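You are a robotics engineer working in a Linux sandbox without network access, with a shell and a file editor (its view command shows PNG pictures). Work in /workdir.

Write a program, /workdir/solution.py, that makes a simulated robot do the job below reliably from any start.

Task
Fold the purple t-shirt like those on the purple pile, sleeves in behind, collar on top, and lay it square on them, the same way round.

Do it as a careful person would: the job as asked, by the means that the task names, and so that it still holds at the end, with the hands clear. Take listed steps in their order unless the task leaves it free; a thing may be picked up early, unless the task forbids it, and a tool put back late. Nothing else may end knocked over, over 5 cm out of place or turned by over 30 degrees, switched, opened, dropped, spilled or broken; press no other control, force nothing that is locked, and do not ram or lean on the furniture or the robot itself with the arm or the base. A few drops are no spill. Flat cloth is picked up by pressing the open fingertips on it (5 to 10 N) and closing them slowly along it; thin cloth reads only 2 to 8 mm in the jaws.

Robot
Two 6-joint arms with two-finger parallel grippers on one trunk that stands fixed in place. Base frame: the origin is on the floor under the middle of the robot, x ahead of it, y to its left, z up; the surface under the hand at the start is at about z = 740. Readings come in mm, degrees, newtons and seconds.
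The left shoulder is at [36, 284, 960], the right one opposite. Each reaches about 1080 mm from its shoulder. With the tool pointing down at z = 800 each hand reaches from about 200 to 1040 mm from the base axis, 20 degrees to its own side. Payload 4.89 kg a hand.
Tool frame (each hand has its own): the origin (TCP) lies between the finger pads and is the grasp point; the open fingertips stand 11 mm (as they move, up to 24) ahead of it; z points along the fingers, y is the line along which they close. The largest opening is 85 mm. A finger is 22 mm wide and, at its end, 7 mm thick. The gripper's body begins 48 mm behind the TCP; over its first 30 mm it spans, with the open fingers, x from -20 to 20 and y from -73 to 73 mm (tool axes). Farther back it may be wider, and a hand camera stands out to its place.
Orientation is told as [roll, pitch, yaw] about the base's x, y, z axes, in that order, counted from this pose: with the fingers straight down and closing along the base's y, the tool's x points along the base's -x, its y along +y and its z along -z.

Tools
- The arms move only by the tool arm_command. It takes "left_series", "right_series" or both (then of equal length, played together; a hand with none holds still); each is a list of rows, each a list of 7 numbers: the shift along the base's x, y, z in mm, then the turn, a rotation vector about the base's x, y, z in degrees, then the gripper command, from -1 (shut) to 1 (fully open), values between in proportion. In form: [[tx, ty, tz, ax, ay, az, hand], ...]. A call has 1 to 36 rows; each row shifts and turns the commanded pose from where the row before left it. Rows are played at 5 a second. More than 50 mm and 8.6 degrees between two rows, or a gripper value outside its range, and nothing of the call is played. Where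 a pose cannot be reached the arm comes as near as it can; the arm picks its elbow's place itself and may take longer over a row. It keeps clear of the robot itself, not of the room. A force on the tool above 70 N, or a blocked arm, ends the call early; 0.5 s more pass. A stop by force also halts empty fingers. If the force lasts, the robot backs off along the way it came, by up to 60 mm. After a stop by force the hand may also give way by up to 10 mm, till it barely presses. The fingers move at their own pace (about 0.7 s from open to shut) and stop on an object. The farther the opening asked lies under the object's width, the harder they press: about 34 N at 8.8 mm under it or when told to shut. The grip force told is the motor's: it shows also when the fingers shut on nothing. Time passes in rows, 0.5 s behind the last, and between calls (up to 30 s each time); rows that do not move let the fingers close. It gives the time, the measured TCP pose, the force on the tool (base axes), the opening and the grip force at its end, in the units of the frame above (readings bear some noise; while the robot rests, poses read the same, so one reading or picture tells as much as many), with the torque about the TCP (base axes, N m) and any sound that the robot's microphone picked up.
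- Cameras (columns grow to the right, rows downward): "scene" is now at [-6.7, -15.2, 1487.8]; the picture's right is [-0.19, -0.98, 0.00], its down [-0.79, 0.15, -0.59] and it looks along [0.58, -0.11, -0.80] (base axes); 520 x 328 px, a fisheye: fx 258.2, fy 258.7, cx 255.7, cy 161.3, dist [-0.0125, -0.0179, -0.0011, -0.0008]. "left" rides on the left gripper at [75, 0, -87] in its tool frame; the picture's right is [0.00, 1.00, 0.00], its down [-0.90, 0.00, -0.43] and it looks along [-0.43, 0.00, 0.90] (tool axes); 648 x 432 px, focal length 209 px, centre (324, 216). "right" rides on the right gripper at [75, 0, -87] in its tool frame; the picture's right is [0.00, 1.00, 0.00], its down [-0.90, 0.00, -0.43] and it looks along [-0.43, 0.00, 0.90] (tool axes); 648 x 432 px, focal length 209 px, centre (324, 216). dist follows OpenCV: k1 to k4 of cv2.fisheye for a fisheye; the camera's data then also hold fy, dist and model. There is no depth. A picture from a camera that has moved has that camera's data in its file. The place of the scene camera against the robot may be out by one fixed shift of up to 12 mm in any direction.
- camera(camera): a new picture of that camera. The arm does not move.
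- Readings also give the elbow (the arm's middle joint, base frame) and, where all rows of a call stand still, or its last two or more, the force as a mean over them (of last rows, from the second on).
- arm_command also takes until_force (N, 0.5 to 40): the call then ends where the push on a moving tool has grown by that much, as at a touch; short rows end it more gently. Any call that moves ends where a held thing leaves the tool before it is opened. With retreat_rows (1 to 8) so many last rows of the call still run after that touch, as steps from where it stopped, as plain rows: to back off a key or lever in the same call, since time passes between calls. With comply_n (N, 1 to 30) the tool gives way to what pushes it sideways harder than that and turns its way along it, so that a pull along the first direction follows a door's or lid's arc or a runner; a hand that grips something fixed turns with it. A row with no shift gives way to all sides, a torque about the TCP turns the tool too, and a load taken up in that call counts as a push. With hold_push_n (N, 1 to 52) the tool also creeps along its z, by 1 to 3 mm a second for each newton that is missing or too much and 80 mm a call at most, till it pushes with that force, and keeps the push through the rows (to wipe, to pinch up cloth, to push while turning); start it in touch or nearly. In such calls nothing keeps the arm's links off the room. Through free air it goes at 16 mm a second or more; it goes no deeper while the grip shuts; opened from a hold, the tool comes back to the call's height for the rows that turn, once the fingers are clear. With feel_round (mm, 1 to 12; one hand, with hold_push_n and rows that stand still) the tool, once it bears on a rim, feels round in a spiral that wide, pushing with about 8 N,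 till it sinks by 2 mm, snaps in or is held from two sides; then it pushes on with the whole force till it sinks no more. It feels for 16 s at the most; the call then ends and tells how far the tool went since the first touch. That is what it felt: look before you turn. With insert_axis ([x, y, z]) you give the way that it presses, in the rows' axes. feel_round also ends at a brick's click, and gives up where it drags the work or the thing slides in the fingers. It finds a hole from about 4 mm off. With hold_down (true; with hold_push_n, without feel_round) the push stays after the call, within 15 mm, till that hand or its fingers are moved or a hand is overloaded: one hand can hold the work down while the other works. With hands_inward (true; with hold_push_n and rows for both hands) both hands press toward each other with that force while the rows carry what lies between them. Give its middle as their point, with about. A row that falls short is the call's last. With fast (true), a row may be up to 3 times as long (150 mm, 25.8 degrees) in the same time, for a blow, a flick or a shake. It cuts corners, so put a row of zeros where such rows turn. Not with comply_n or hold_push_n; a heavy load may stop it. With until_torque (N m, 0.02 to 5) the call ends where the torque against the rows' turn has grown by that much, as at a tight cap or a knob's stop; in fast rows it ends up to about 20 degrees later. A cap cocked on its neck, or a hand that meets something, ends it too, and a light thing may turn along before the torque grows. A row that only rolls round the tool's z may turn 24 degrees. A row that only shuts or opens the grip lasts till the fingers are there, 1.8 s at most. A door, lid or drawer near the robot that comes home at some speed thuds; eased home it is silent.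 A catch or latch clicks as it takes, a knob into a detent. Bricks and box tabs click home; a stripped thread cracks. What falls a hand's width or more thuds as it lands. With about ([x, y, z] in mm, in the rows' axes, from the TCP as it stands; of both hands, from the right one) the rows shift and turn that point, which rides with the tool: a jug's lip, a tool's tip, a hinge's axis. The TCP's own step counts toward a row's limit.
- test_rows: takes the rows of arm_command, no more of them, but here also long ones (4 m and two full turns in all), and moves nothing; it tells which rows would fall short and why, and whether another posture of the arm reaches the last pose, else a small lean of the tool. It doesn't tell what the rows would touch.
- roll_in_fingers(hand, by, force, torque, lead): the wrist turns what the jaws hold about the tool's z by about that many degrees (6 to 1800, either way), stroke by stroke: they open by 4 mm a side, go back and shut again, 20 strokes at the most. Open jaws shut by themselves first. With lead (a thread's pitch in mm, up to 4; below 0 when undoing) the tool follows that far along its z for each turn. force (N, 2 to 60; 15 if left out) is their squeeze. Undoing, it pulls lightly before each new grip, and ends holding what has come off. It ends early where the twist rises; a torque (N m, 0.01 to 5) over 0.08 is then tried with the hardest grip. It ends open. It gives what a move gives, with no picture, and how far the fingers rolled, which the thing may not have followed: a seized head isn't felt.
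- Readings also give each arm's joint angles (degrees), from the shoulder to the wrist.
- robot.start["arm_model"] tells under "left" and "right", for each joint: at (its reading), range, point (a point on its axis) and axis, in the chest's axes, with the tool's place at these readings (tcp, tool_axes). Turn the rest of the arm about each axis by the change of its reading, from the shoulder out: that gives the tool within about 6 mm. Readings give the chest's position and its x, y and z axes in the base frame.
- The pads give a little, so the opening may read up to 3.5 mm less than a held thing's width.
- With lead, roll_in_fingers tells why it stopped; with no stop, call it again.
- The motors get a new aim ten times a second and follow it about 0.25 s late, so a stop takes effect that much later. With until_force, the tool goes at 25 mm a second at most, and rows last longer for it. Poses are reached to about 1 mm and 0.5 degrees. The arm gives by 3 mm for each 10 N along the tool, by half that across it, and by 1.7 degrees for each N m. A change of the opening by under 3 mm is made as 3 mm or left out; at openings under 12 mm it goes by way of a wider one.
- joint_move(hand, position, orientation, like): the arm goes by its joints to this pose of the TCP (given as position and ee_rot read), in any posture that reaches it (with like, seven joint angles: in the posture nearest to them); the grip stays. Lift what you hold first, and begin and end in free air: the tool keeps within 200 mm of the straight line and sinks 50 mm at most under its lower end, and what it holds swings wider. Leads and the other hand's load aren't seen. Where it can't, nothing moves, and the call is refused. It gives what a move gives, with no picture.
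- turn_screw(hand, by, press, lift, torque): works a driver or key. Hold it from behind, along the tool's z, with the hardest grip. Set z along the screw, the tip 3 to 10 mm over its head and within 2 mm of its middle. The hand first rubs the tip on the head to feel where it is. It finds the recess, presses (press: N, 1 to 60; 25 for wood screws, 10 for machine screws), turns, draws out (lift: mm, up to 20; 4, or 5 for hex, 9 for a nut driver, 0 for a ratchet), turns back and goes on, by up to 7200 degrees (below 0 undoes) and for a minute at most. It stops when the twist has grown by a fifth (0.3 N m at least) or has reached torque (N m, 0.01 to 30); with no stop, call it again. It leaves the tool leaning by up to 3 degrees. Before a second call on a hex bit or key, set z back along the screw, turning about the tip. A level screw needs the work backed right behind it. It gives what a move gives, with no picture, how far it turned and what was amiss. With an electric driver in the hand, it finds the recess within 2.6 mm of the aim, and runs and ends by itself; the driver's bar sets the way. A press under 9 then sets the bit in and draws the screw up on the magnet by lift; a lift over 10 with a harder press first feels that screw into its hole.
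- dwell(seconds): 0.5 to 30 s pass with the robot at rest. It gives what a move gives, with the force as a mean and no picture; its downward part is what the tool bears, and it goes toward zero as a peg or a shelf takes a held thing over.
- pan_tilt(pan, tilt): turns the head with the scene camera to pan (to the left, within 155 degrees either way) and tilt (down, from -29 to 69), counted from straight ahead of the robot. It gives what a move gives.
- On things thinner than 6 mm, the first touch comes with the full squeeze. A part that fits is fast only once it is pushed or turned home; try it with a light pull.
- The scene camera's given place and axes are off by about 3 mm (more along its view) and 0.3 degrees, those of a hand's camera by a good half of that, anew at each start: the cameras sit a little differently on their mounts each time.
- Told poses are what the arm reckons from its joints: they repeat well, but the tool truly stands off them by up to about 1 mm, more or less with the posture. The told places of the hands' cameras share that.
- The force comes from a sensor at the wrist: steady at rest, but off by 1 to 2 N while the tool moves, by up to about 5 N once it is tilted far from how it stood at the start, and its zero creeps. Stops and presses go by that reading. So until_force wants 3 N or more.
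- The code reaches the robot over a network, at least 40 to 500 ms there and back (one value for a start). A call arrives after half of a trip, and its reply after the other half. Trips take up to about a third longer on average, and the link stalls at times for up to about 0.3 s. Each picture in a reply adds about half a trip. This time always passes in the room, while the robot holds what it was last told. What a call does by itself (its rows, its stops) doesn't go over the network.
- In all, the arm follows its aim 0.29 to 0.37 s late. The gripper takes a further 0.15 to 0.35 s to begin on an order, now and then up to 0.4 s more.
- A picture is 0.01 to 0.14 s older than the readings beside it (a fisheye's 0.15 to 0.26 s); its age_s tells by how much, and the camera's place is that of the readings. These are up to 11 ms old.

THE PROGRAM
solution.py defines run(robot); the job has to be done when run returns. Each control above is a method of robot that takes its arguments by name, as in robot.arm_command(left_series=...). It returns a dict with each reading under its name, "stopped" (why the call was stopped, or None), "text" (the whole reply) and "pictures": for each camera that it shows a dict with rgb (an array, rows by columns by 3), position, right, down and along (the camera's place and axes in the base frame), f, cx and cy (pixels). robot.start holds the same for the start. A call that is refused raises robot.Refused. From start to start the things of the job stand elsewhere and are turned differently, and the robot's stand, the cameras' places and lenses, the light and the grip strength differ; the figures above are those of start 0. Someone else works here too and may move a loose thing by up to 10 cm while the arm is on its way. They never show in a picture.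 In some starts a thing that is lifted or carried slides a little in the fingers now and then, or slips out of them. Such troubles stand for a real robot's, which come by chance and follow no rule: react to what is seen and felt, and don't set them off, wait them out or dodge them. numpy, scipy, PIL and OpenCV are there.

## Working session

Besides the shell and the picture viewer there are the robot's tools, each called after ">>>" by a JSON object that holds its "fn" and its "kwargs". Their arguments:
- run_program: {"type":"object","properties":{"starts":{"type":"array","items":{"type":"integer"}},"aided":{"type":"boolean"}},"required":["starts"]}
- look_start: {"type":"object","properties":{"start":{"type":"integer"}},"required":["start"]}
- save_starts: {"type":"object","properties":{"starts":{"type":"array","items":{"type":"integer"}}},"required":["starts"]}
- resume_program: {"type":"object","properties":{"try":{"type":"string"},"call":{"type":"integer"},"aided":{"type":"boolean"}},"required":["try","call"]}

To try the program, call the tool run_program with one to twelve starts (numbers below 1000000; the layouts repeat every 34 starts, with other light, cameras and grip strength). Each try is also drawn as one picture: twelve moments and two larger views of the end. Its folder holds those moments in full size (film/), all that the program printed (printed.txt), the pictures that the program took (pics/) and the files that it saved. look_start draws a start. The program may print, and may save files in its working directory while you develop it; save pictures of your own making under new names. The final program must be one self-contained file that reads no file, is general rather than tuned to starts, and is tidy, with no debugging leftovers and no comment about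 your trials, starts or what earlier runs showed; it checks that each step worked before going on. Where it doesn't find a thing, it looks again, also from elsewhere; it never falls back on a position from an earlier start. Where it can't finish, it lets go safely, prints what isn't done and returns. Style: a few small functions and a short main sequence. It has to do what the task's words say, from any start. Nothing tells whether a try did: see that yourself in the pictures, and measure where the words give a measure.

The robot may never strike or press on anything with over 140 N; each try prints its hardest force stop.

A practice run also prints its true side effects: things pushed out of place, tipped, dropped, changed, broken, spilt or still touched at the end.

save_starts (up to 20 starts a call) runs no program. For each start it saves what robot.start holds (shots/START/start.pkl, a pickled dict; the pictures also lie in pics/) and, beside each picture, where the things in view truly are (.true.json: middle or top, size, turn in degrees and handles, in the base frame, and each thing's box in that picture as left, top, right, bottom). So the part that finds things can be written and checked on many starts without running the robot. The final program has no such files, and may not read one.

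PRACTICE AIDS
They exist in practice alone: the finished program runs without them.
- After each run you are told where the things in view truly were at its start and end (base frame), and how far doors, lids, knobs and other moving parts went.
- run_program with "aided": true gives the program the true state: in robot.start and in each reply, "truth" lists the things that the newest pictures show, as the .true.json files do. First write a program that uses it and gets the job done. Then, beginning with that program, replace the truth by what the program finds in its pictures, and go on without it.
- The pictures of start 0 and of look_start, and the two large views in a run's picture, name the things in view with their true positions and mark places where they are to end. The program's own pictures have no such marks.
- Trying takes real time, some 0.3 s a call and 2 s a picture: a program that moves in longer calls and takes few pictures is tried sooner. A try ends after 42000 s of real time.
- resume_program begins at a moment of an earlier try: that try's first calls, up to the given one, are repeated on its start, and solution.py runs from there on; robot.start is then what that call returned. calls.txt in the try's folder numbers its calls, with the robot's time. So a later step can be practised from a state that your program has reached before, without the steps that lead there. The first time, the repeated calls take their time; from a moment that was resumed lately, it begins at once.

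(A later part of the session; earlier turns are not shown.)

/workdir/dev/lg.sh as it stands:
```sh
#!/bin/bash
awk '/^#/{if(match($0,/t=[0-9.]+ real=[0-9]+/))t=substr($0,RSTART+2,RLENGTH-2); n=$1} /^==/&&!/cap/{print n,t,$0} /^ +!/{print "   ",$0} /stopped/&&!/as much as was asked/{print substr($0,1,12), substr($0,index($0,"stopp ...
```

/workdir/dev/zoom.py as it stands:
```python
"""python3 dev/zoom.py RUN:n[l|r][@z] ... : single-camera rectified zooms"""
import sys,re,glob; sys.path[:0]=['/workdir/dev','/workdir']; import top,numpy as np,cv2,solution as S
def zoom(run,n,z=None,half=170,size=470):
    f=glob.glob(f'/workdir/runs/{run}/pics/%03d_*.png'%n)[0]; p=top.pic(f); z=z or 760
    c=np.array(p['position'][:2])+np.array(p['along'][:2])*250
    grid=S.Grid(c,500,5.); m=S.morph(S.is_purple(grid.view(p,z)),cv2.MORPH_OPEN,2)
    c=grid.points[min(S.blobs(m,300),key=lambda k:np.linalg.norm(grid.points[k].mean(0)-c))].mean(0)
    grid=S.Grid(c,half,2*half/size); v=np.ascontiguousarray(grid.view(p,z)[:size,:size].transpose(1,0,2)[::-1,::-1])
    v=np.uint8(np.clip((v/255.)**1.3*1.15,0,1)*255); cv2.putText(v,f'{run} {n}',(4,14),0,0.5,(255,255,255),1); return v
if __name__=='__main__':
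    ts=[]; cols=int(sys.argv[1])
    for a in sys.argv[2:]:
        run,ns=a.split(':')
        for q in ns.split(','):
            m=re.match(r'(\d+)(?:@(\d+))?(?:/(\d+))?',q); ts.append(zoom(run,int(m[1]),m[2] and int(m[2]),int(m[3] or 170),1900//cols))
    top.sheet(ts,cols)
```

```bash
cd /workdir; for s in 298 302 305 272; do echo "##### $s"; dev/lg.sh 024_start$s 135 | grep -v "holds\|^#[0-9]* [0-9./]* grips\|corners"; done
```

```text
##### 298
#9 17.7/34 LOOK area 34543.75 support 290 Box(([794.3, 78.2]), 162.25)
#14 37.2/1124 lay 0.0 Box(([773., 43.]), 150) -1 -1 295.07
#20 51.8/1776 LOOK area 115368.75 support 468 Box(([559.9, 326.7]), 298.54)
#20 51.8/1776 side 1 [1.7 1.5 4. 0.1 1.6 0.1]
#20 51.8/1776 side -1 [1.5 0.7 1.9 0.1 0.1 0.1]
#25 70.2/2178 lay 0.6 Box(([773., 43.]), 150) -1 -1 269.35
#31 87.5/2353 LOOK area 132012.5 support 597 Box(([858.7, 6.7]), 166.23)
#31 87.5/2353 side 1 [0.3 0.9 3.1 0.4 4.1 0.5]
#31 87.5/2353 side -1 [0.3 0.4 1.1 0.4 1.2 0.5]
#36 100.0/2456 lay 0.2 Box(([348., 218.]), -15) 1 1 278.02
#42 112.1/2561 LOOK area 156756.25 support 1069 Box(([751.2, 82.2]), 157.80)
#42 112.1/2561 side 1 [0. 0. 0.3 0.1 0. 0.5]
#42 112.1/2561 side -1 [0.1 0. 0.2 0.1 5. 0.5]
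#42 112.1/2561 plan 0.27 Box(([773., 93.]), 160) 1 ['left', 'right']
#44 119.7/2618 op1 reads [3.2, 3.2]
#50 132.0/2744 crease 0.03 -123 bent 1.6
#50 132.0/2744 second: nape [458. 98.] seam 231 hem -5 tip [360. 265.] faults [0.3 0.3 0.1 0.1 0.1]
#58 152.6/2955 strip Box(([570.8, 176.8]), 162.12, length=458.92, width=201.13) out 10.0 off [230.8 6. ] widths [206. 202. 206. 205. 20
#60 162.5/3098 slide 0 held {'left': array([426.4, -82.3]), 'right': array([421.6, 77. ])} op3 reads {'left': 6.5, 'right': 4.4} op2 si
#63 165.0/3164 hem [15. 0.] 200 5
#69 173.5/3301 faults: moon [-53. 3.] turn 2 out 11 creases 0.04
#69 173.5/3301 packet Box(([692.4, 129.3]), 348.77, length=214.19, width=206.42) []
#69 173.5/3301 faults: moon [-53. 3.] turn 2 out 11 creases 0.04
#71 176.5/3305 pile Box(([ 448.3, -255.6]), -15.80, length=212.52, width=194.39)
#73 184.9/3517 op4 reads [10.9, 8.0]
#79 198.2/3948 peek
#88 213.6/4093 faults: moon [-52. 8.] turn -4 out 13 creases 0.07
#88 213.6/4093 END []
#91 219.1/4099 side view [21 23 25 28 28 30 31 34 35 35 36 37 39 37 28 25 26 26 28 32 36 36 34 26 17] 37.54
#100 238.2/4309 apart reads [2.4, 3.6] [28, 28]
#104 247.3/4449 lay 0.8 Box(([748., 318.]), 210) -1 -1 170.70
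#110 260.9/4562 LOOK area 124850.0 support 476 Box(([397.4, 99.1]), 392.39)
#110 260.9/4562 side 1 [0. 0. 1.2 0.8 1.7 0.3]
#110 260.9/4562 side -1 [0.4 0. 1.8 0.8 1.9 0.3]
#115 280.4/4722 lay 1.8 Box(([348., 268.]), -30) 1 1 285.17
#121 295.5/4851 LOOK area 147112.5 support 816 Box(([325.4, 279.1]), 329.17)
#121 295.5/4851 side 1 [0. 0. 0.5 1.4 2.1 0.2]
#121 295.5/4851 side -1 [0. 0. 1. 1.4 0.9 0.2]
#126 307.5/4990 lay 0.8 Box(([598., 368.]), 255) -1 -1 262.82
#132 321.3/5161 LOOK area 159843.75 support 1115 Box(([472. , -49.7]), 72.22)
#132 321.3/5161 side 1 [0. 0. 0.3 0.6 0.1 0.1]
#132 321.3/5161 side -1 [0. 0. 0.1 0.6 0.8 0.1]
#132 321.3/5161 plan 0.27 Box(([773., 93.]), 160) 1 ['left', 'right']
#134 332.4/5295 op1 reads [3.2, 3.6]
#140 346.8/5502 crease 0.05 -125 bent 1.5
#140 346.8/5502 second: nape [458. 94.] seam 247 hem -6 tip [362. 243.] faults [0.6 0.1 0.2 0.4 0.2]
#148 365.0/5674 strip Box(([579.9, 177.6]), 161.73, length=461.87, width=200.19) out 9.0 off [228.3 2. ] widths [208. 203. 202. 201. 20
#150 375.0/5853 slide 0 held {'left': array([437.3, -79.3]), 'right': array([424.9, 76.8])} op3 reads {'left': 4.1, 'right': 6.0} op2 s
#153 378.6/5952 hem [18. 4.] 212 4
#159 387.4/6096 faults: moon [-39. 29.] turn -5 out 9 creases 0.06
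#159 387.4/6096 packet Box(([694.7, 130.1]), 347.10, length=221.01, width=217.68) []
#159 387.4/6096 faults: moon [-39. 29.] turn -5 out 9 creases 0.06
#161 390.3/6099 pile Box(([ 447.8, -255.5]), -15.80, length=212.86, width=194.17)
#163 398.1/6246 op4 reads [11.2, 8.3]
#169 411.4/6511 peek
#178 426.6/6564 faults: moon [-36. 30.] turn -1 out 11 creases 0.04
#178 426.6/6564 END []
#181 432.2/6569 side view [24 27 30 30 32 33 33 35 36 36 37 37 40 41 32 31 31 31 33 34 31 30 28 25 0] 38.54
#183 435.3/6570 FINAL
##### 302
#9 18.3/27 LOOK area 34350.0 support 283 Box(([ 746.9, -111.5]), 139.66)
#14 34.0/777 lay 0.0 Box(([842., 51.]), 180) -1 -1 275.43
#20 47.4/1287 LOOK area 108393.75 support 369 Box(([519.8, 198.1]), 326.67)
#25 63.1/1916 lay 0.2 Box(([317., 26.]), 15) 1 1 195.17
#31 77.4/2126 LOOK area 120837.5 support 319 Box(([244.1, 26.5]), 28.16)
#31 77.4/2126 side 1 [2. 1.2 2.6 1.4 3.4 0.6]
#31 77.4/2126 side -1 [1.4 0.9 0.9 1.4 2.4 0.6]
#36 94.8/2334 lay 1.0 Box(([792., 101.]), 165) -1 -1 334.96
#42 107.8/2454 LOOK area 156112.5 support 832 Box(([407.3, 235.8]), -30.71)
#42 107.8/2454 side 1 [0. 0.4 0.8 0.8 0.2 0.2]
#42 107.8/2454 side -1 [0. 0. 0.7 0.8 3. 0.2]
#42 107.8/2454 plan 0.75 Box(([567., 351.]), 240) 1 ['right', 'left']
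#44 117.3/2522 op1 reads [3.2, 3.5]
#50 134.8/2683 crease 0.02 -115 bent 6.0
#50 134.8/2683 second: nape [453. 91.] seam 223 hem -7 tip [360. 260.] faults [0.7 0.5 0.2 0.4 0.1]
#58 151.7/2870 strip Box(([458.3, 177.8]), 241.14, length=459.24, width=197.95) out 12.0 off [227.6 4.4] widths [208. 200. 196. 201. 20
#60 159.3/2940 slide 75 held {'left': array([426.9, -82.5]), 'right': array([419.6, 75.9])} op3 reads {'left': 3.2, 'right': 4.9} op2 s
#63 162.1/2988 hem [-5. 4.] 200 4
#69 171.5/3133 faults: moon [-45. 17.] turn -3 out 16 creases 0.02
#69 171.5/3133 packet Box(([493.9, 231.2]), 424.81, length=222.58, width=209.20) []
#69 171.5/3133 faults: moon [-45. 17.] turn -3 out 16 creases 0.02
#71 174.6/3137 pile Box(([ 498.5, -328.1]), 4.85, length=213.01, width=194.93)
#73 184.2/3375 op4 reads [10.4, 10.4]
#79 198.6/3895 peek
#88 216.1/4064 faults: moon [-40. 11.] turn -1 out 11 creases 0.02
#88 216.1/4064 END []
#91 221.8/4070 side view [ 0 0 19 30 33 34 35 36 37 38 37 37 38 38 37 34 29 29 33 36 36 32 30 25 20] 38.0
#100 241.2/4279 apart reads [2.9, 2.3] [28, 28]
#104 248.8/4382 lay 0.1 Box(([742., 151.]), 195) -1 -1 170.88
#110 261.9/4479 LOOK area 128812.5 support 509 Box(([315.4, 31.9]), 25.34)
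#110 261.9/4479 side 1 [0.2 0.6 1.5 0.6 1. 0.1]
#110 261.9/4479 side -1 [0. 0. 1.7 0.6 0.2 0.1]
#115 278.8/4646 lay 0.0 Box(([767., 126.]), 165) -1 -1 442.19
#121 291.0/4784 LOOK area 141000.0 support 886 Box(([571.8, -34.2]), 61.31)
#121 291.0/4784 side 1 [0. 0. 0.6 0.6 0.9 0.1]
#121 291.0/4784 side -1 [0.6 0. 0.3 0.6 0.2 0.1]
#121 291.0/4784 plan 0.50 Box(([767., -49.]), 170) -1 ['left', 'right']
#123 302.3/4918 TROUBLE a pinch missed the cloth
#129 310.5/4995 LOOK area 143281.25 support 939 Box(([570.7, -36.6]), 61.41)
#129 310.5/4995 side 1 [0. 0. 0.5 0.8 0.5 0.1]
#129 310.5/4995 side -1 [0.5 0. 0.5 0.8 0.2 0.1]
#129 310.5/4995 plan 0.09 Box(([742., 1.]), 150) 1 ['left', 'right']
#131 321.8/5133 op1 reads [3.2, 3.5]
#138 337.6/5361 crease 0.04 -114 bent 1.3
#138 337.6/5361 second: nape [452. 102.] seam 225 hem 1 tip [360. 249.] faults [0.1 0.5 0. 1.2 0.2]
#138 337.6/5361 TROUBLE the open side does not lie flat
#144 342.8/5366 LOOK area 122893.75 support 695 Box(([770.4, 45.4]), 157.16)
#149 357.1/5512 lay 0.0 Box(([767., 126.]), 165) -1 -1 425.06
#155 371.4/5671 LOOK area 134112.5 support 857 Box(([609.4, -56.8]), 68.93)
#160 383.2/5804 lay 0.0 Box(([392., 226.]), -15) 1 1 434.77
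#166 395.9/5934 LOOK area 151225.0 support 1035 Box(([469.4, -14.1]), 81.79)
#166 395.9/5934 side 1 [0. 0. 0.5 1. 0.1 0.1]
#166 395.9/5934 side -1 [0. 0. 0.7 1. 0.5 0.1]
#166 395.9/5934 plan 0.09 Box(([742., 1.]), 150) 1 ['left', 'right']
#168 403.8/6000 op1 reads [3.2, 2.9]
#174 418.3/6165 crease 0.03 -117 bent 0.9
#174 418.3/6165 second: nape [456. 92.] seam 253 hem -2 tip [356. 238.] faults [0.7 0.2 0.1 0.4 0.3]
#182 433.6/6283 strip Box(([544.1, 122.8]), 150.78, length=459.43, width=205.19) out 11.0 off [228.2 2.3] widths [204. 207. 209. 208. 2
#184 445.1/6376 slide 0 held {'left': array([426. , -82.7]), 'right': array([412.9, 79.2])} op3 reads {'left': 4.9, 'right': 4.9} op2 s
#187 447.8/6409 hem [8. 1.] 209 2
#193 457.7/6467 faults: moon [-43. 26.] turn -4 out 8 creases 0.02
#193 457.7/6467 packet Box(([652.7, 60.5]), 331.67, length=218.71, width=220.76) []
#193 457.7/6467 faults: moon [-43. 26.] turn -4 out 8 creases 0.02
#195 460.5/6469 pile Box(([ 498.9, -328. ]), 5.19, length=213.61, width=194.80)
#197 468.7/6546 op4 reads [8.1, 9.3]
#203 482.5/6725 peek
#212 497.7/6776 faults: moon [-48. 21.] turn -2 out 15 creases 0.03
#212 497.7/6776 END []
#215 503.4/6781 side view [ 0 0 23 30 33 33 33 33 33 33 35 36 38 42 44 45 38 32 30 32 38 38 33 0 0] 44.0
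#217 506.9/6783 FINAL
##### 305
#9 19.8/31 LOOK area 34850.0 support 267 Box(([947.6, 198.4]), 182.78)
#14 38.3/780 lay 0.5 Box(([388., 218.]), 0) 1 1 447.42
#20 52.1/1240 LOOK area 114231.25 support 668 Box(([232.9, 70.4]), 39.51)
#25 65.6/1675 lay 1.2 Box(([838., 118.]), 165) -1 -1 237.82
#31 78.6/2021 LOOK area 148906.25 support 925 Box(([428.2, 226.9]), -14.97)
#31 78.6/2021 side 1 [0. 0. 0.2 0.6 0. 0.1]
#31 78.6/2021 side -1 [0. 0. 0.1 0.6 1.6 0.1]
#31 78.6/2021 plan 1.33 Box(([738., 393.]), 230) 1 ['right', 'left']
#33 91.8/2167 op1 reads [1.9, 6.7]
#40 113.0/2348 crease 0.02 -124 bent 1.0
#40 113.0/2348 second: nape [431. 112.] seam 243 hem -3 tip [390. 212.] faults [0.5 0.1 0.1 2.8 0.8]
#40 113.0/2348 TROUBLE the open side does not lie flat
#46 119.8/2354 LOOK area 113175.0 support 613 Box(([707.5, 433.6]), 230.34)
#51 138.2/2528 lay 0.0 Box(([438., 293.]), -15) 1 1 472.55
#57 151.4/2651 LOOK area 117112.5 support 548 Box(([594. , 481.8]), 245.44)
#62 167.9/2851 lay 0.0 Box(([863., 143.]), 165) -1 -1 405.49
#68 182.4/2981 LOOK area 154231.25 support 590 Box(([781.7, 397.3]), 254.33)
#68 182.4/2981 side 1 [0. 0. 0.6 0.2 0. 0.1]
#68 182.4/2981 side -1 [0. 0.8 0.4 0.2 0.8 0.1]
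#68 182.4/2981 plan 1.33 Box(([738., 393.]), 230) 1 ['right', 'left']
#70 194.1/3110 op1 reads [3.2, 2.9]
#76 208.3/3264 crease 0.03 -121 bent 2.0
#76 208.3/3264 second: nape [425. 98.] seam 302 hem 25 tip [331. 224.] faults [0.4 1.3 0.7 1.4 0.6]
#76 208.3/3264 TROUBLE the open side does not lie flat
#82 215.3/3271 LOOK area 123775.0 support 438 Box(([497.1, 9.4]), 52.39)
#87 228.6/3434 lay 0.0 Box(([863., 168.]), 165) -1 -1 428.74
#93 244.2/3608 LOOK area 127012.5 support 439 Box(([885.7, 387.5]), 247.25)
#93 244.2/3608 side 1 [1.1 2.1 2.2 0.8 1.8 0.3]
#93 244.2/3608 side -1 [0.9 2.2 1.8 0.8 0.4 0.3]
#98 257.4/3770 lay 0.5 Box(([538., 443.]), -60) 1 1 248.04
#104 274.4/3954 LOOK area 160781.25 support 903 Box(([751.6, 60.4]), 117.19)
#104 274.4/3954 side 1 [0. 0. 0.4 0.3 1.9 0.1]
#104 274.4/3954 side -1 [0. 0. 0.4 0.3 0.1 0.1]
#104 274.4/3954 plan 2.72 Box(([788., -7.]), 170) -1 ['left', 'right']
#106 285.2/4085 op1 reads [2.9, 2.4]
#112 299.6/4243 crease 0.00 109 bent 1.4
#112 299.6/4243 second: nape [465. 111.] seam 278 hem 4 tip [ 358. -241.] faults [0.4 0.7 0.1 0.9 0.3]
#120 318.1/4397 strip Box(([555.3, 34.7]), 171.22, length=468.68, width=215.57) out 9.0 off [235.4 -4.3] widths [224. 218. 216. 219. 21
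#122 326.5/4471 slide 0 held {'left': array([427.4, -84.5]), 'right': array([424. , 84.2])} op3 reads {'left': 4.0, 'right': 4.8} op2 s
#125 329.8/4521 hem [12. 0.] 220 1
#131 339.5/4638 faults: moon [-43. -19.] turn -5 out 7 creases 0.07
#131 339.5/4638 packet Box(([674.3, 16.4]), 353.49, length=208.77, width=227.85) ['its collar is out of place']
#131 339.5/4638 faults: moon [-43. -19.] turn -5 out 7 creases 0.07
#131 339.5/4638 TROUBLE the shirt is not folded square
#137 345.5/4644 LOOK area 48775.0 support 156 Box(([321.1, 44.4]), -14.94)
#139 355.7/4808 apart reads [4.0, 2.4] [28, 28]
#142 362.9/4952 lay 1.0 Box(([838., 93.]), 165) -1 -1 171.61
#148 376.7/5154 LOOK area 130506.25 support 474 Box(([424.3, 199.3]), -20.25)
#148 376.7/5154 side 1 [0. 0.4 0.9 0.5 0.1 0.3]
#148 376.7/5154 side -1 [0.2 0. 1.1 0.5 3.5 0.3]
#148 376.7/5154 plan 1.33 Box(([738., 393.]), 230) 1 ['right', 'left']
#150 389.9/5313 op1 reads [4.5, 4.0]
#156 407.5/5538 crease 0.02 -125 bent 2.1
#156 407.5/5538 second: nape [424. 100.] seam 206 hem 6 tip [350. 243.] faults [0.2 0.9 0.2 1.4 0.3]
#156 407.5/5538 TROUBLE the open side does not lie flat
#162 414.2/5544 LOOK area 106362.5 support 427 Box(([667. , 455.7]), 240.32)
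#167 429.2/5735 lay 0.0 Box(([863., 118.]), 165) -1 -1 368.20
#173 445.0/5959 LOOK area 115856.25 support 582 Box(([860.8, 340.3]), 257.95)
#173 445.0/5959 side 1 [0.1 0. 1.6 0.8 0.7 0.2]
#173 445.0/5959 side -1 [0.5 0. 1. 0.8 1. 0.2]
#173 445.0/5959 plan 1.99 Box(([813., 343.]), 230) -1 ['right', 'left']
#175 456.0/6079 op1 reads [3.2, 4.0]
#181 470.7/6255 crease -0.00 112 bent 1.9
#181 470.7/6255 second: nape [445. 108.] seam 245 hem -11 tip [ 353. -221.] faults [0.2 0. 0.3 0.2 0.6]
#189 487.1/6369 strip Box(([683.1, 177.6]), 230.10, length=449.43, width=205.78) out 13.0 off [222.6 2.1] widths [211. 199. 208. 206. 2
#191 498.2/6453 slide 150 held {'left': array([413.4, -77.9]), 'right': array([412.2, 82.4])} op3 reads {'left': 6.7, 'right': 5.1} op2
#194 502.1/6490 hem [-10. 7.] 229 -8
#200 514.1/6566 faults: moon [-34. -30.] turn 8 out 6 creases 0.06
#200 514.1/6566 packet Box(([679.7, 165.1]), 409.77, length=219.28, width=244.45) ['its collar is out of place']
#200 514.1/6566 TROUBLE the shirt is not folded square
#206 522.8/6572 LOOK area 52662.5 support 187 Box(([427.8, -87.8]), 46.56)
#208 527.1/6575 FINAL
##### 272
#9 19.6/37 LOOK area 35125.0 support 279 Box(([900. , 34.1]), 167.44)
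#14 34.8/695 lay 0.0 Box(([766.7, -26.4]), 135) -1 -1 230.54
#20 50.5/1316 LOOK area 102856.25 support 309 Box(([634.7, 307.4]), 283.35)
#25 66.5/1884 lay 0.1 Box(([767. , 23.6]), 135) -1 -1 223.54
#31 86.7/2296 LOOK area 123081.25 support 370 Box(([825.9, -37.1]), 149.33)
#31 86.7/2296 side 1 [1.7 1.1 2.7 1. 7.4 1. ]
#31 86.7/2296 side -1 [0.1 0.5 1.4 1. 0.6 1. ]
#36 106.2/2501 lay 0.4 Box(([368.2, 275.7]), -15) 1 1 378.46
#42 120.4/2606 LOOK area 151818.75 support 825 Box(([722.5, 128.3]), 145.31)
#42 120.4/2606 side 1 [0.3 0.1 1.4 1.4 2.1 0.5]
#42 120.4/2606 side -1 [0.4 0. 1.5 1.4 2.8 0.5]
#47 139.5/2792 lay 0.0 Box(([817.5, 123.4]), 165) -1 -1 419.37
#53 153.4/2917 LOOK area 148612.5 support 1029 Box(([623.5, -45.7]), 67.72)
#53 153.4/2917 side 1 [0. 0. 0.2 0.1 1.3 0.5]
#53 153.4/2917 side -1 [0.1 0. 0.2 0.1 1.8 0.5]
#58 170.4/3077 lay 0.0 Box(([418. , 225.4]), -15) 1 1 432.97
#64 183.8/3221 LOOK area 156818.75 support 985 Box(([505.3, -4.9]), 81.96)
#64 183.8/3221 side 1 [0. 0. 0.4 0.7 2.4 0.3]
#64 183.8/3221 side -1 [0. 0. 0.8 0.7 0.1 0.3]
#64 183.8/3221 plan 0.67 Box(([766.7, -26.4]), 170) -1 ['left', 'right']
#66 195.5/3355 op1 reads [2.8, 4.5]
#72 210.5/3563 crease -0.02 117 bent 2.1
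#72 210.5/3563 second: nape [463. 108.] seam 250 hem -13 tip [ 352. -249.] faults [0.2 0.1 0.4 0.6 0.2]
#80 233.8/3855 strip Box(([554.9, 5.4]), 168.42, length=463.25, width=212.53) out 11.0 off [231.8 1.1] widths [223. 211. 218. 216. 216.
#82 244.6/4024 slide 0 held {'left': array([428.3, -83.2]), 'right': array([428.6, 86. ])} op3 reads {'left': 4.9, 'right': 8.8} op2 si
#85 247.3/4095 hem [6. 1.] 215 -2
#91 257.6/4258 faults: moon [-39. -7.] turn 1 out 11 creases 0.04
#91 257.6/4258 packet Box(([687.4, -19.8]), 346.58, length=237.15, width=221.97) []
#91 257.6/4258 faults: moon [-39. -7.] turn 1 out 11 creases 0.04
#93 260.9/4261 pile Box(([ 501.3, -319.2]), 11.84, length=213.80, width=196.63)
#95 270.4/4427 op4 reads [6.6, 9.1]
#101 284.9/4737 peek
#110 301.6/4835 faults: moon [-39. -10.] turn 6 out 14 creases 0.15
#110 301.6/4835 END []
#113 308.3/4841 side view [ 1 4 16 26 31 32 32 31 30 29 29 29 28 29 29 30 31 28 27 25 23 24 24 22 19] 32.0
#122 329.3/5091 apart reads [3.5, 2.4] [28, 28]
#126 338.9/5482 lay 0.4 Box(([767.6, 148.6]), 195) -1 -1 171.20
#132 352.3/5808 LOOK area 124356.25 support 523 Box(([390.3, 27.4]), 378.88)
#132 352.3/5808 side 1 [0. 0. 1.5 0.2 0.9 0.5]
#132 352.3/5808 side -1 [0.4 0. 1.8 0.2 4.2 0.5]
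#137 365.1/5946 lay 0.8 Box(([367.9, 200.7]), -15) 1 1 294.03
#143 379.3/6091 LOOK area 155787.5 support 1044 Box(([350.1, 205.2]), -17.40)
#143 379.3/6091 side 1 [0. 0. 0.2 0.8 1. 0.2]
#143 379.3/6091 side -1 [0. 0.1 0.4 0.8 0.9 0.2]
#143 379.3/6091 plan 0.84 Box(([693.6, 349. ]), 230) 1 ['right', 'left']
#145 392.8/6203 op1 reads [3.5, 2.4]
#152 412.8/6385 crease -0.00 -119 bent 1.4
#152 412.8/6385 second: nape [465. 108.] seam 289 hem 15 tip [350. 257.] faults [0.2 1. 0.4 1.6 0.1]
#152 412.8/6385 TROUBLE the open side does not lie flat
#158 419.3/6390 LOOK area 142487.5 support 664 Box(([736.1, 309.3]), 220.79)
#160 423.9/6394 FINAL
```

```bash
cd /workdir; cat dev/onpile.py; cat dev/fin.py; cat dev/sidev.py; rm -f /tmp/m.png; python3 dev/onpile.py '024_*'
```

```text
"""bare pile and final views in the TRUE pile frame, truth box drawn: python3 dev/onpile.py RUNGLOB..."""
import sys,glob,os,re; sys.path[:0]=['/workdir/dev','/workdir']
import top,ends,numpy as np,cv2,solution as S
def view(f,box,z,size=390,half=165):
    p=top.pic(f); t=np.linspace(half,-half,size); own=np.stack(np.meshgrid(t,t,indexing='ij'),-1)
    P=np.dstack([box.place(own),np.full((size,size),z)]).astype(np.float32); v=cv2.remap(p['rgb'],S.project(p,P),None,cv2.INTER_CUBIC)
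    q=lambda a,b:(int((half-b)*size/2/half),int((half-a)*size/2/half))
    cv2.rectangle(v,q(122,107.5),q(-122,-107.5),(0,255,0),1); return v
def piles(r):
    P=None; out=[]
    for l in open(f'/workdir/runs/{r}/log.txt'):
        if l.startswith('     P') and '[(' in l: P=eval(l[7:])
        m=re.match(r'== pile.*array\(\[\s*([-\d.]+)\s*,\s*([-\d.]+)\s*\]\), heading=([-\d.]+)',l)
        if m: seen=S.Box(np.array([float(m[1]),float(m[2])]),float(m[3]))
        if l.startswith('== END'): out.append(S.Box(np.array(P[0][0][:2]),P[0][1]) if P and np.linalg.norm(seen.centre-P[0][0][:2])<20 else seen)
    return out
if __name__=='__main__':
  ts=[]
  for g in sys.argv[1:]:
    for d in sorted(glob.glob('/workdir/runs/'+g)):
        r=os.path.basename(d); M=ends.marks(r,('== pile','== END')); B=iter(piles(r))
        for i,(t,a,b) in enumerate(M):
            if t!='END': continue
            box=next(B); F=lambda n:glob.glob(f'{d}/pics/%03d_*.png'%n)[0]
            row=[view(F(M[i-1][2]),box,777),view(F(a),box,792),view(F(b),box,792)]
            cv2.putText(row[0],r,(4,14),0,0.5,(255,255,255),1); ts+=row
  top.sheet(ts,3 if len(ts)<13 else 6)
"""python3 dev/fin.py RUNGLOB...: true box of the shirt at each END in the true pile frame"""
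import sys,glob,os,re; sys.path[:0]=['/workdir/dev','/workdir']
import numpy as np,solution as S,onpile
np.set_printoptions(suppress=True,precision=0,linewidth=200)
for g in sys.argv[1:]:
  for d in sorted(glob.glob('/workdir/runs/'+g)):
    r=os.path.basename(d); B=iter(onpile.piles(r)); T=None
    for l in open(d+'/log.txt'):
        if l.startswith('     T'): T=l
        if l.startswith('== END') and T:
            b=next(B); t=eval(T[T.index('{'):]); c=b.own(np.array(t['corners'])); pts=[list(map(float,p.split())) for p in T[7:T.index('{')].replace('N','|').split('|')]
            box=S.box_round(np.array(t['corners'])[:,:2])
            print(r[4:],'a',np.array([c[:,0].min(),c[:,0].max()]),'b',np.array([c[:,1].min(),c[:,1].max()]),'size %.0f x %.0f'%(box.length,box.width),'turn %.0f'%S.wrap(box.heading-b.heading,90),'top',t.get('top_z',0)-781,'hem/tips/neck',' '.join(str(np.append(b.own(np.array(p)),p[2]-781)) for p in pts))
"""side views after each END: python3 dev/sidev.py RUNGLOB..."""
import sys,glob,os,re; sys.path[:0]=['/workdir/dev','/workdir']
import top,ends,onpile,numpy as np,cv2,solution as S
def items(globs):
  for g in globs:
    for d in sorted(glob.glob('/workdir/runs/'+g)):
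        r=os.path.basename(d); M=ends.marks(r,('== side view',)); B=onpile.piles(r); L=open(d+'/log.txt').read().split('\n')
        Ts=[next((x for x in L[i::-1] if x.startswith('     T')),None) for i,l in enumerate(L) if l.startswith('== END')]
        for (t,a,b),box,T in zip(M,B,Ts):
            yield r,top.pic(glob.glob(f'{d}/pics/%03d_*.png'%a)[0]),box,T
if __name__=='__main__':
    ts=[]
    for r,p,box,T in items(sys.argv[1:]):
        way=S.unit(np.array(p['along'][:2])); h,o=np.mgrid[90:-50:-0.7,180:-180:-0.7]
        scr=np.dstack([box.centre+o[...,None]*S.across(way),781+h]).astype(np.float32); v=cv2.remap(p['rgb'],S.project(p,scr),None,cv2.INTER_CUBIC)
        n=box.own(np.array(T.split(' N ')[1].split()[:2],float))[0] if T else 0
        cv2.putText(v,'%s nape %.0f view %.0f cam %s z%.0f'%(r[9:],n,S.wrap(S.bearing(way)-box.heading),box.own(np.array(p['position'])).round(),p['position'][2]-781),(4,14),0,0.5,(0,0,0),2); ts.append(v)
    top.sheet(ts,3)Traceback (most recent call last):
  File "/workdir/dev/onpile.py", line 25, in <module>
    row=[view(F(M[i-1][2]),box,777),view(F(a),box,792),view(F(b),box,792)]
              ~^^^^^^^^^^^
  File "/workdir/dev/onpile.py", line 24, in <lambda>
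    box=next(B); F=lambda n:glob.glob(f'{d}/pics/%03d_*.png'%n)[0]
                            ~~~~~~~~~~~~~~~~~~~~~~~~~~~~~~~~~~~^^^
IndexError: list index out of range
```

```bash
cd /workdir; cat dev/ends.py | head -40; ls runs/024_start300/pics | head -70 | tr '\n' ' '; ls runs/024_start300/pics | wc -l; python3 dev/fin.py '024_*'
```

```text
"""python3 dev/ends.py BATCH starts : strip, packet, and both views on the pile"""
import sys,glob,os,re; sys.path[:0]=['/workdir/dev','/workdir']
import zoom,top,numpy as np
def marks(r,tags=('== strip','== packet','== END')):
    files={h:[int(os.path.basename(f)[:3]) for f in sorted(glob.glob(f'/workdir/runs/{r}/pics/*_{h}.png'))][1:] for h in('left','right')}
    k={'left':-1,'right':-1}; out=[]
    for l in open(f'/workdir/runs/{r}/log.txt'):
        m=re.match(r'#(\d+) camera (left|right)',l)
        if m: k[m[2]]+=1
        if l.startswith(tags): out.append((l.split()[1],files['left'][k['left']],files['right'][k['right']]))
    return out
if __name__=='__main__':
    ts=[]
    for n in sys.argv[2:]:
        r='%s_start%s'%(sys.argv[1],n); M={t:(a,b) for t,a,b in marks(r)}
        for t,i,z,half in(('strip',0,748,270),('packet',1,760,170),('END',0,795,170),('END',1,795,170)):
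            ts.append(zoom.zoom(r,M[t][i],z,half,475) if t in M else np.zeros((475,475,3),np.uint8))
    top.sheet(ts,4)
000_left.json 000_left.png 000_right.json 000_right.png 000_scene.json 000_scene.png 002_scene.json 002_scene.png 006_right.json 006_right.png 007_scene.json 007_scene.png 009_left.json 009_left.png 010_right.json 010_right.png 014_right.json 014_right.png 023_right.json 023_right.png 030_scene.json 030_scene.png 037_left.json 037_left.png 038_right.json 038_right.png 045_scene.json 045_scene.png 052_left.json 052_left.png 053_right.json 053_right.png 059_scene.json 059_scene.png 065_left.json 065_left.png 066_right.json 066_right.png 075_left.json 075_left.png 076_right.json 076_right.png 085_left.json 085_left.png 086_right.json 086_right.png 092_left.json 092_left.png 093_right.json 093_right.png 098_left.json 098_left.png 099_right.json 099_right.png 1000_right.json 1000_right.png 1003_scene.json 1003_scene.png 1005_left.json 1005_left.png 1006_right.json 1006_right.png 1009_scene.json 1009_scene.png 1011_left.json 1011_left.png 1012_right.json 1012_right.png 1015_scene.json 1015_scene.png 1110
start272 a [-115.  111.] b [-115.  106.] size 226 x 220 turn -0 top 29.0 hem/tips/neck [99. 82. 10.] [ 88. -50.   6.] [15. 25. 10.] [  3. -14.   6.] [114.   3.   2.]
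start273 a [-125.   99.] b [-95. 123.] size 217 x 215 turn -2 top 38.0 hem/tips/neck [79. 32.  2.] [ 66. -84.   8.] [-2. 26.  6.] [  9. -30.  25.] [ 86. -10.   2.]
start288 a [-116.  107.] b [-100.  112.] size 222 x 213 turn -1 top 36.0 hem/tips/neck [82. 27. 12.] [ 77. -69.   8.] [34. 18. 13.] [ -2. -33.  27.] [88. -1.  3.]
start298 a [-117.  103.] b [-101.  123.] size 216 x 210 turn -7 top 37.0 hem/tips/neck [116.  29.   3.] [ 76. -90.   2.] [10. 23.  8.] [  2. -46.  10.] [107.  -5.   2.]
start298 a [-109.  115.] b [-108.  113.] size 218 x 217 turn -2 top 38.0 hem/tips/neck [94. 28.  7.] [  81. -103.    7.] [34.  9.  6.] [ 20. -55.  14.] [105.  -7.   2.]
start300 a [-125.   94.] b [-88. 132.] size 224 x 204 turn -4 top 49.0 hem/tips/neck [69. 52.  7.] [ 84. -71.   4.] [-3. 40. 12.] [ 32. -13.  11.] [101.  21.   9.]
start301 a [-125.   97.] b [-98. 110.] size 222 x 207 turn -0 top 37.0 hem/tips/neck [95. 74.  6.] [ 61. -45.   6.] [26. 47. 10.] [-13. -10.   5.] [ 94. -26.  10.]
start302 a [-107.  107.] b [-108.  106.] size 214 x 211 turn -2 top 35.0 hem/tips/neck [86. 23. 11.] [ 82. -76.   7.] [29. 15.  8.] [ 25. -50.  12.] [102.  12.   2.]
start302 a [-115.   98.] b [-120.  105.] size 225 x 207 turn -2 top 41.0 hem/tips/neck [88. 34.  2.] [ 74. -96.   2.] [ 17. -12.   5.] [-10. -20.  16.] [109.   1.   2.]
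start338 a [-120.  103.] b [-97. 125.] size 219 x 208 turn -6 top 42.0 hem/tips/neck [60. 24.  4.] [ 62. -89.   4.] [ 8. 16. 24.] [ 34. -44.  16.] [100.  -0.   2.]
```

```bash
cd /workdir; sed -i "s#files={h:\[int(os.path.basename(f)\[:3\]) for f in sorted(glob.glob(f'/workdir/runs/{r}/pics/\*_{h}.png'))\]\[1:\]#files={h:sorted(int(os.path.basename(f).split('_')[0]) for f in glob.glob(f'/workdir/runs/{r}/pics/*_{h}.png'))[1:]#" dev/ends.py; rm -f /tmp/m.png; python3 dev/onpile.py '024_*'; python3 dev/fin.py '023_*' '022_*'
```

```text
start250 a [-123.  107.] b [-94. 110.] size 221 x 204 turn -4 top 40.0 hem/tips/neck [76. 14.  5.] [ 80. -72.   9.] [-3. 13.  8.] [ 22. -45.  18.] [84.  2.  2.]
start251 a [-117.   99.] b [-91. 129.] size 219 x 212 turn -1 top 46.0 hem/tips/neck [82. 45.  9.] [ 45. -74.   9.] [13. -1.  5.] [-7. -1. 25.] [94. -5.  8.]
start252 a [-121.  114.] b [-97. 114.] size 214 x 213 turn -6 top 41.0 hem/tips/neck [87. 27.  2.] [ 67. -82.   8.] [34. 19. 10.] [ 16. -55.  19.] [79. 11.  4.]
start254 a [-112.  101.] b [-120.   96.] size 216 x 213 turn 2 top 54.0 hem/tips/neck [76. 31.  2.] [ 56. -81.  12.] [31.  5.  6.] [ -1. -47.  21.] [79. -5.  2.]
start255 a [-110.  107.] b [-106.  117.] size 223 x 211 turn -2 top 32.0 hem/tips/neck [81. 37.  8.] [ 84. -90.   7.] [16. 22.  6.] [ 27. -58.  12.] [102.  -2.   2.]
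start256 a [-106.  117.] b [-110.  105.] size 215 x 213 turn -2 top 36.0 hem/tips/neck [113.  34.   3.] [ 99. -81.  11.] [16. 18.  9.] [ 29. -54.  15.] [113.  -2.   2.]
start258 a [-111.  104.] b [-110.  114.] size 224 x 207 turn -2 top 38.0 hem/tips/neck [91. 26. 13.] [ 76. -89.   7.] [38.  9.  6.] [ 22. -43.  14.] [107.  -4.   2.]
start259 a [-125.  102.] b [-104.  113.] size 213 x 210 turn -4 top 39.0 hem/tips/neck [63. 22.  8.] [ 78. -65.  13.] [12. 17.  7.] [ -9. -30.  10.] [75. -1.  2.]
start259 a [-110.  114.] b [-112.  118.] size 225 x 208 turn -4 top 39.0 hem/tips/neck [89. 22.  2.] [ 82. -91.   7.] [17.  6.  6.] [ 14. -28.  11.] [100. -21.   2.]
start260 a [-109.  103.] b [-102.  118.] size 220 x 212 turn 0 top 38.0 hem/tips/neck [90. 30.  2.] [ 96. -92.   8.] [14. 11.  6.] [  9. -48.  10.] [113.   5.   3.]
start241 a [-112.  108.] b [-109.  108.] size 221 x 215 turn -1 top 32.0 hem/tips/neck [91. 46.  3.] [  79. -111.   -9.] [ 4. 24.  7.] [ 34. -41.  10.] [109.   6.   6.]
start242 a [-115.  110.] b [-111.  115.] size 217 x 216 turn -4 top 37.0 hem/tips/neck [105.  32.   5.] [  81. -103.   15.] [11.  9.  6.] [ 30. -43.  10.] [110. -17.   2.]
start242 a [-117.  108.] b [-111.  112.] size 224 x 208 turn -5 top 37.0 hem/tips/neck [86. 71.  4.] [ 91. -61.   5.] [16. 27. 13.] [  9. -36.   6.] [101.  -5.   2.]
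start243 a [-113.   91.] b [-102.  100.] size 204 x 202 turn 1 top 43.0 hem/tips/neck [76. 34. 13.] [ 79. -87.   2.] [ 3. 26. 10.] [ 22. -46.  18.] [ 62. -19.   2.]
start244 a [-110.  100.] b [-103.  118.] size 218 x 207 turn -1 top 37.0 hem/tips/neck [84. 40.  5.] [ 84. -90.  -5.] [-5. 35.  6.] [ 33. -44.  13.] [101.  -2.   2.]
start245 a [-100.  112.] b [-112.  114.] size 226 x 212 turn 0 top 47.0 hem/tips/neck [102.  41.  13.] [  82. -100.    2.] [24. 20.  5.] [ 32. -32.  32.] [76. -6.  2.]
start246 a [-115.  109.] b [-100.  117.] size 223 x 214 turn -1 top 36.0 hem/tips/neck [86. 34.  6.] [ 94. -95.  10.] [27. 12.  6.] [ 30. -32.  10.] [122. -20.   0.]
start247 a [-120.   93.] b [-101.  112.] size 213 x 212 turn -0 top 43.0 hem/tips/neck [63. 18.  5.] [ 62. -82.   2.] [15. 21.  5.] [ 11. -51.  22.] [ 58. -15.   2.]
start248 a [-112.   99.] b [-116.  117.] size 223 x 212 turn -3 top 39.0 hem/tips/neck [104.  48.   2.] [  93. -107.    5.] [ 9. 23.  5.] [ 11. -63.  15.] [105.  -8.   2.]
start249 a [-113.  101.] b [-100.  111.] size 203 x 198 turn -4 top 46.0 hem/tips/neck [54. 61.  2.] [ 79. -95.   2.] [-11.  -4.  12.] [ 20. -47.  11.] [108. -16.   7.]
```

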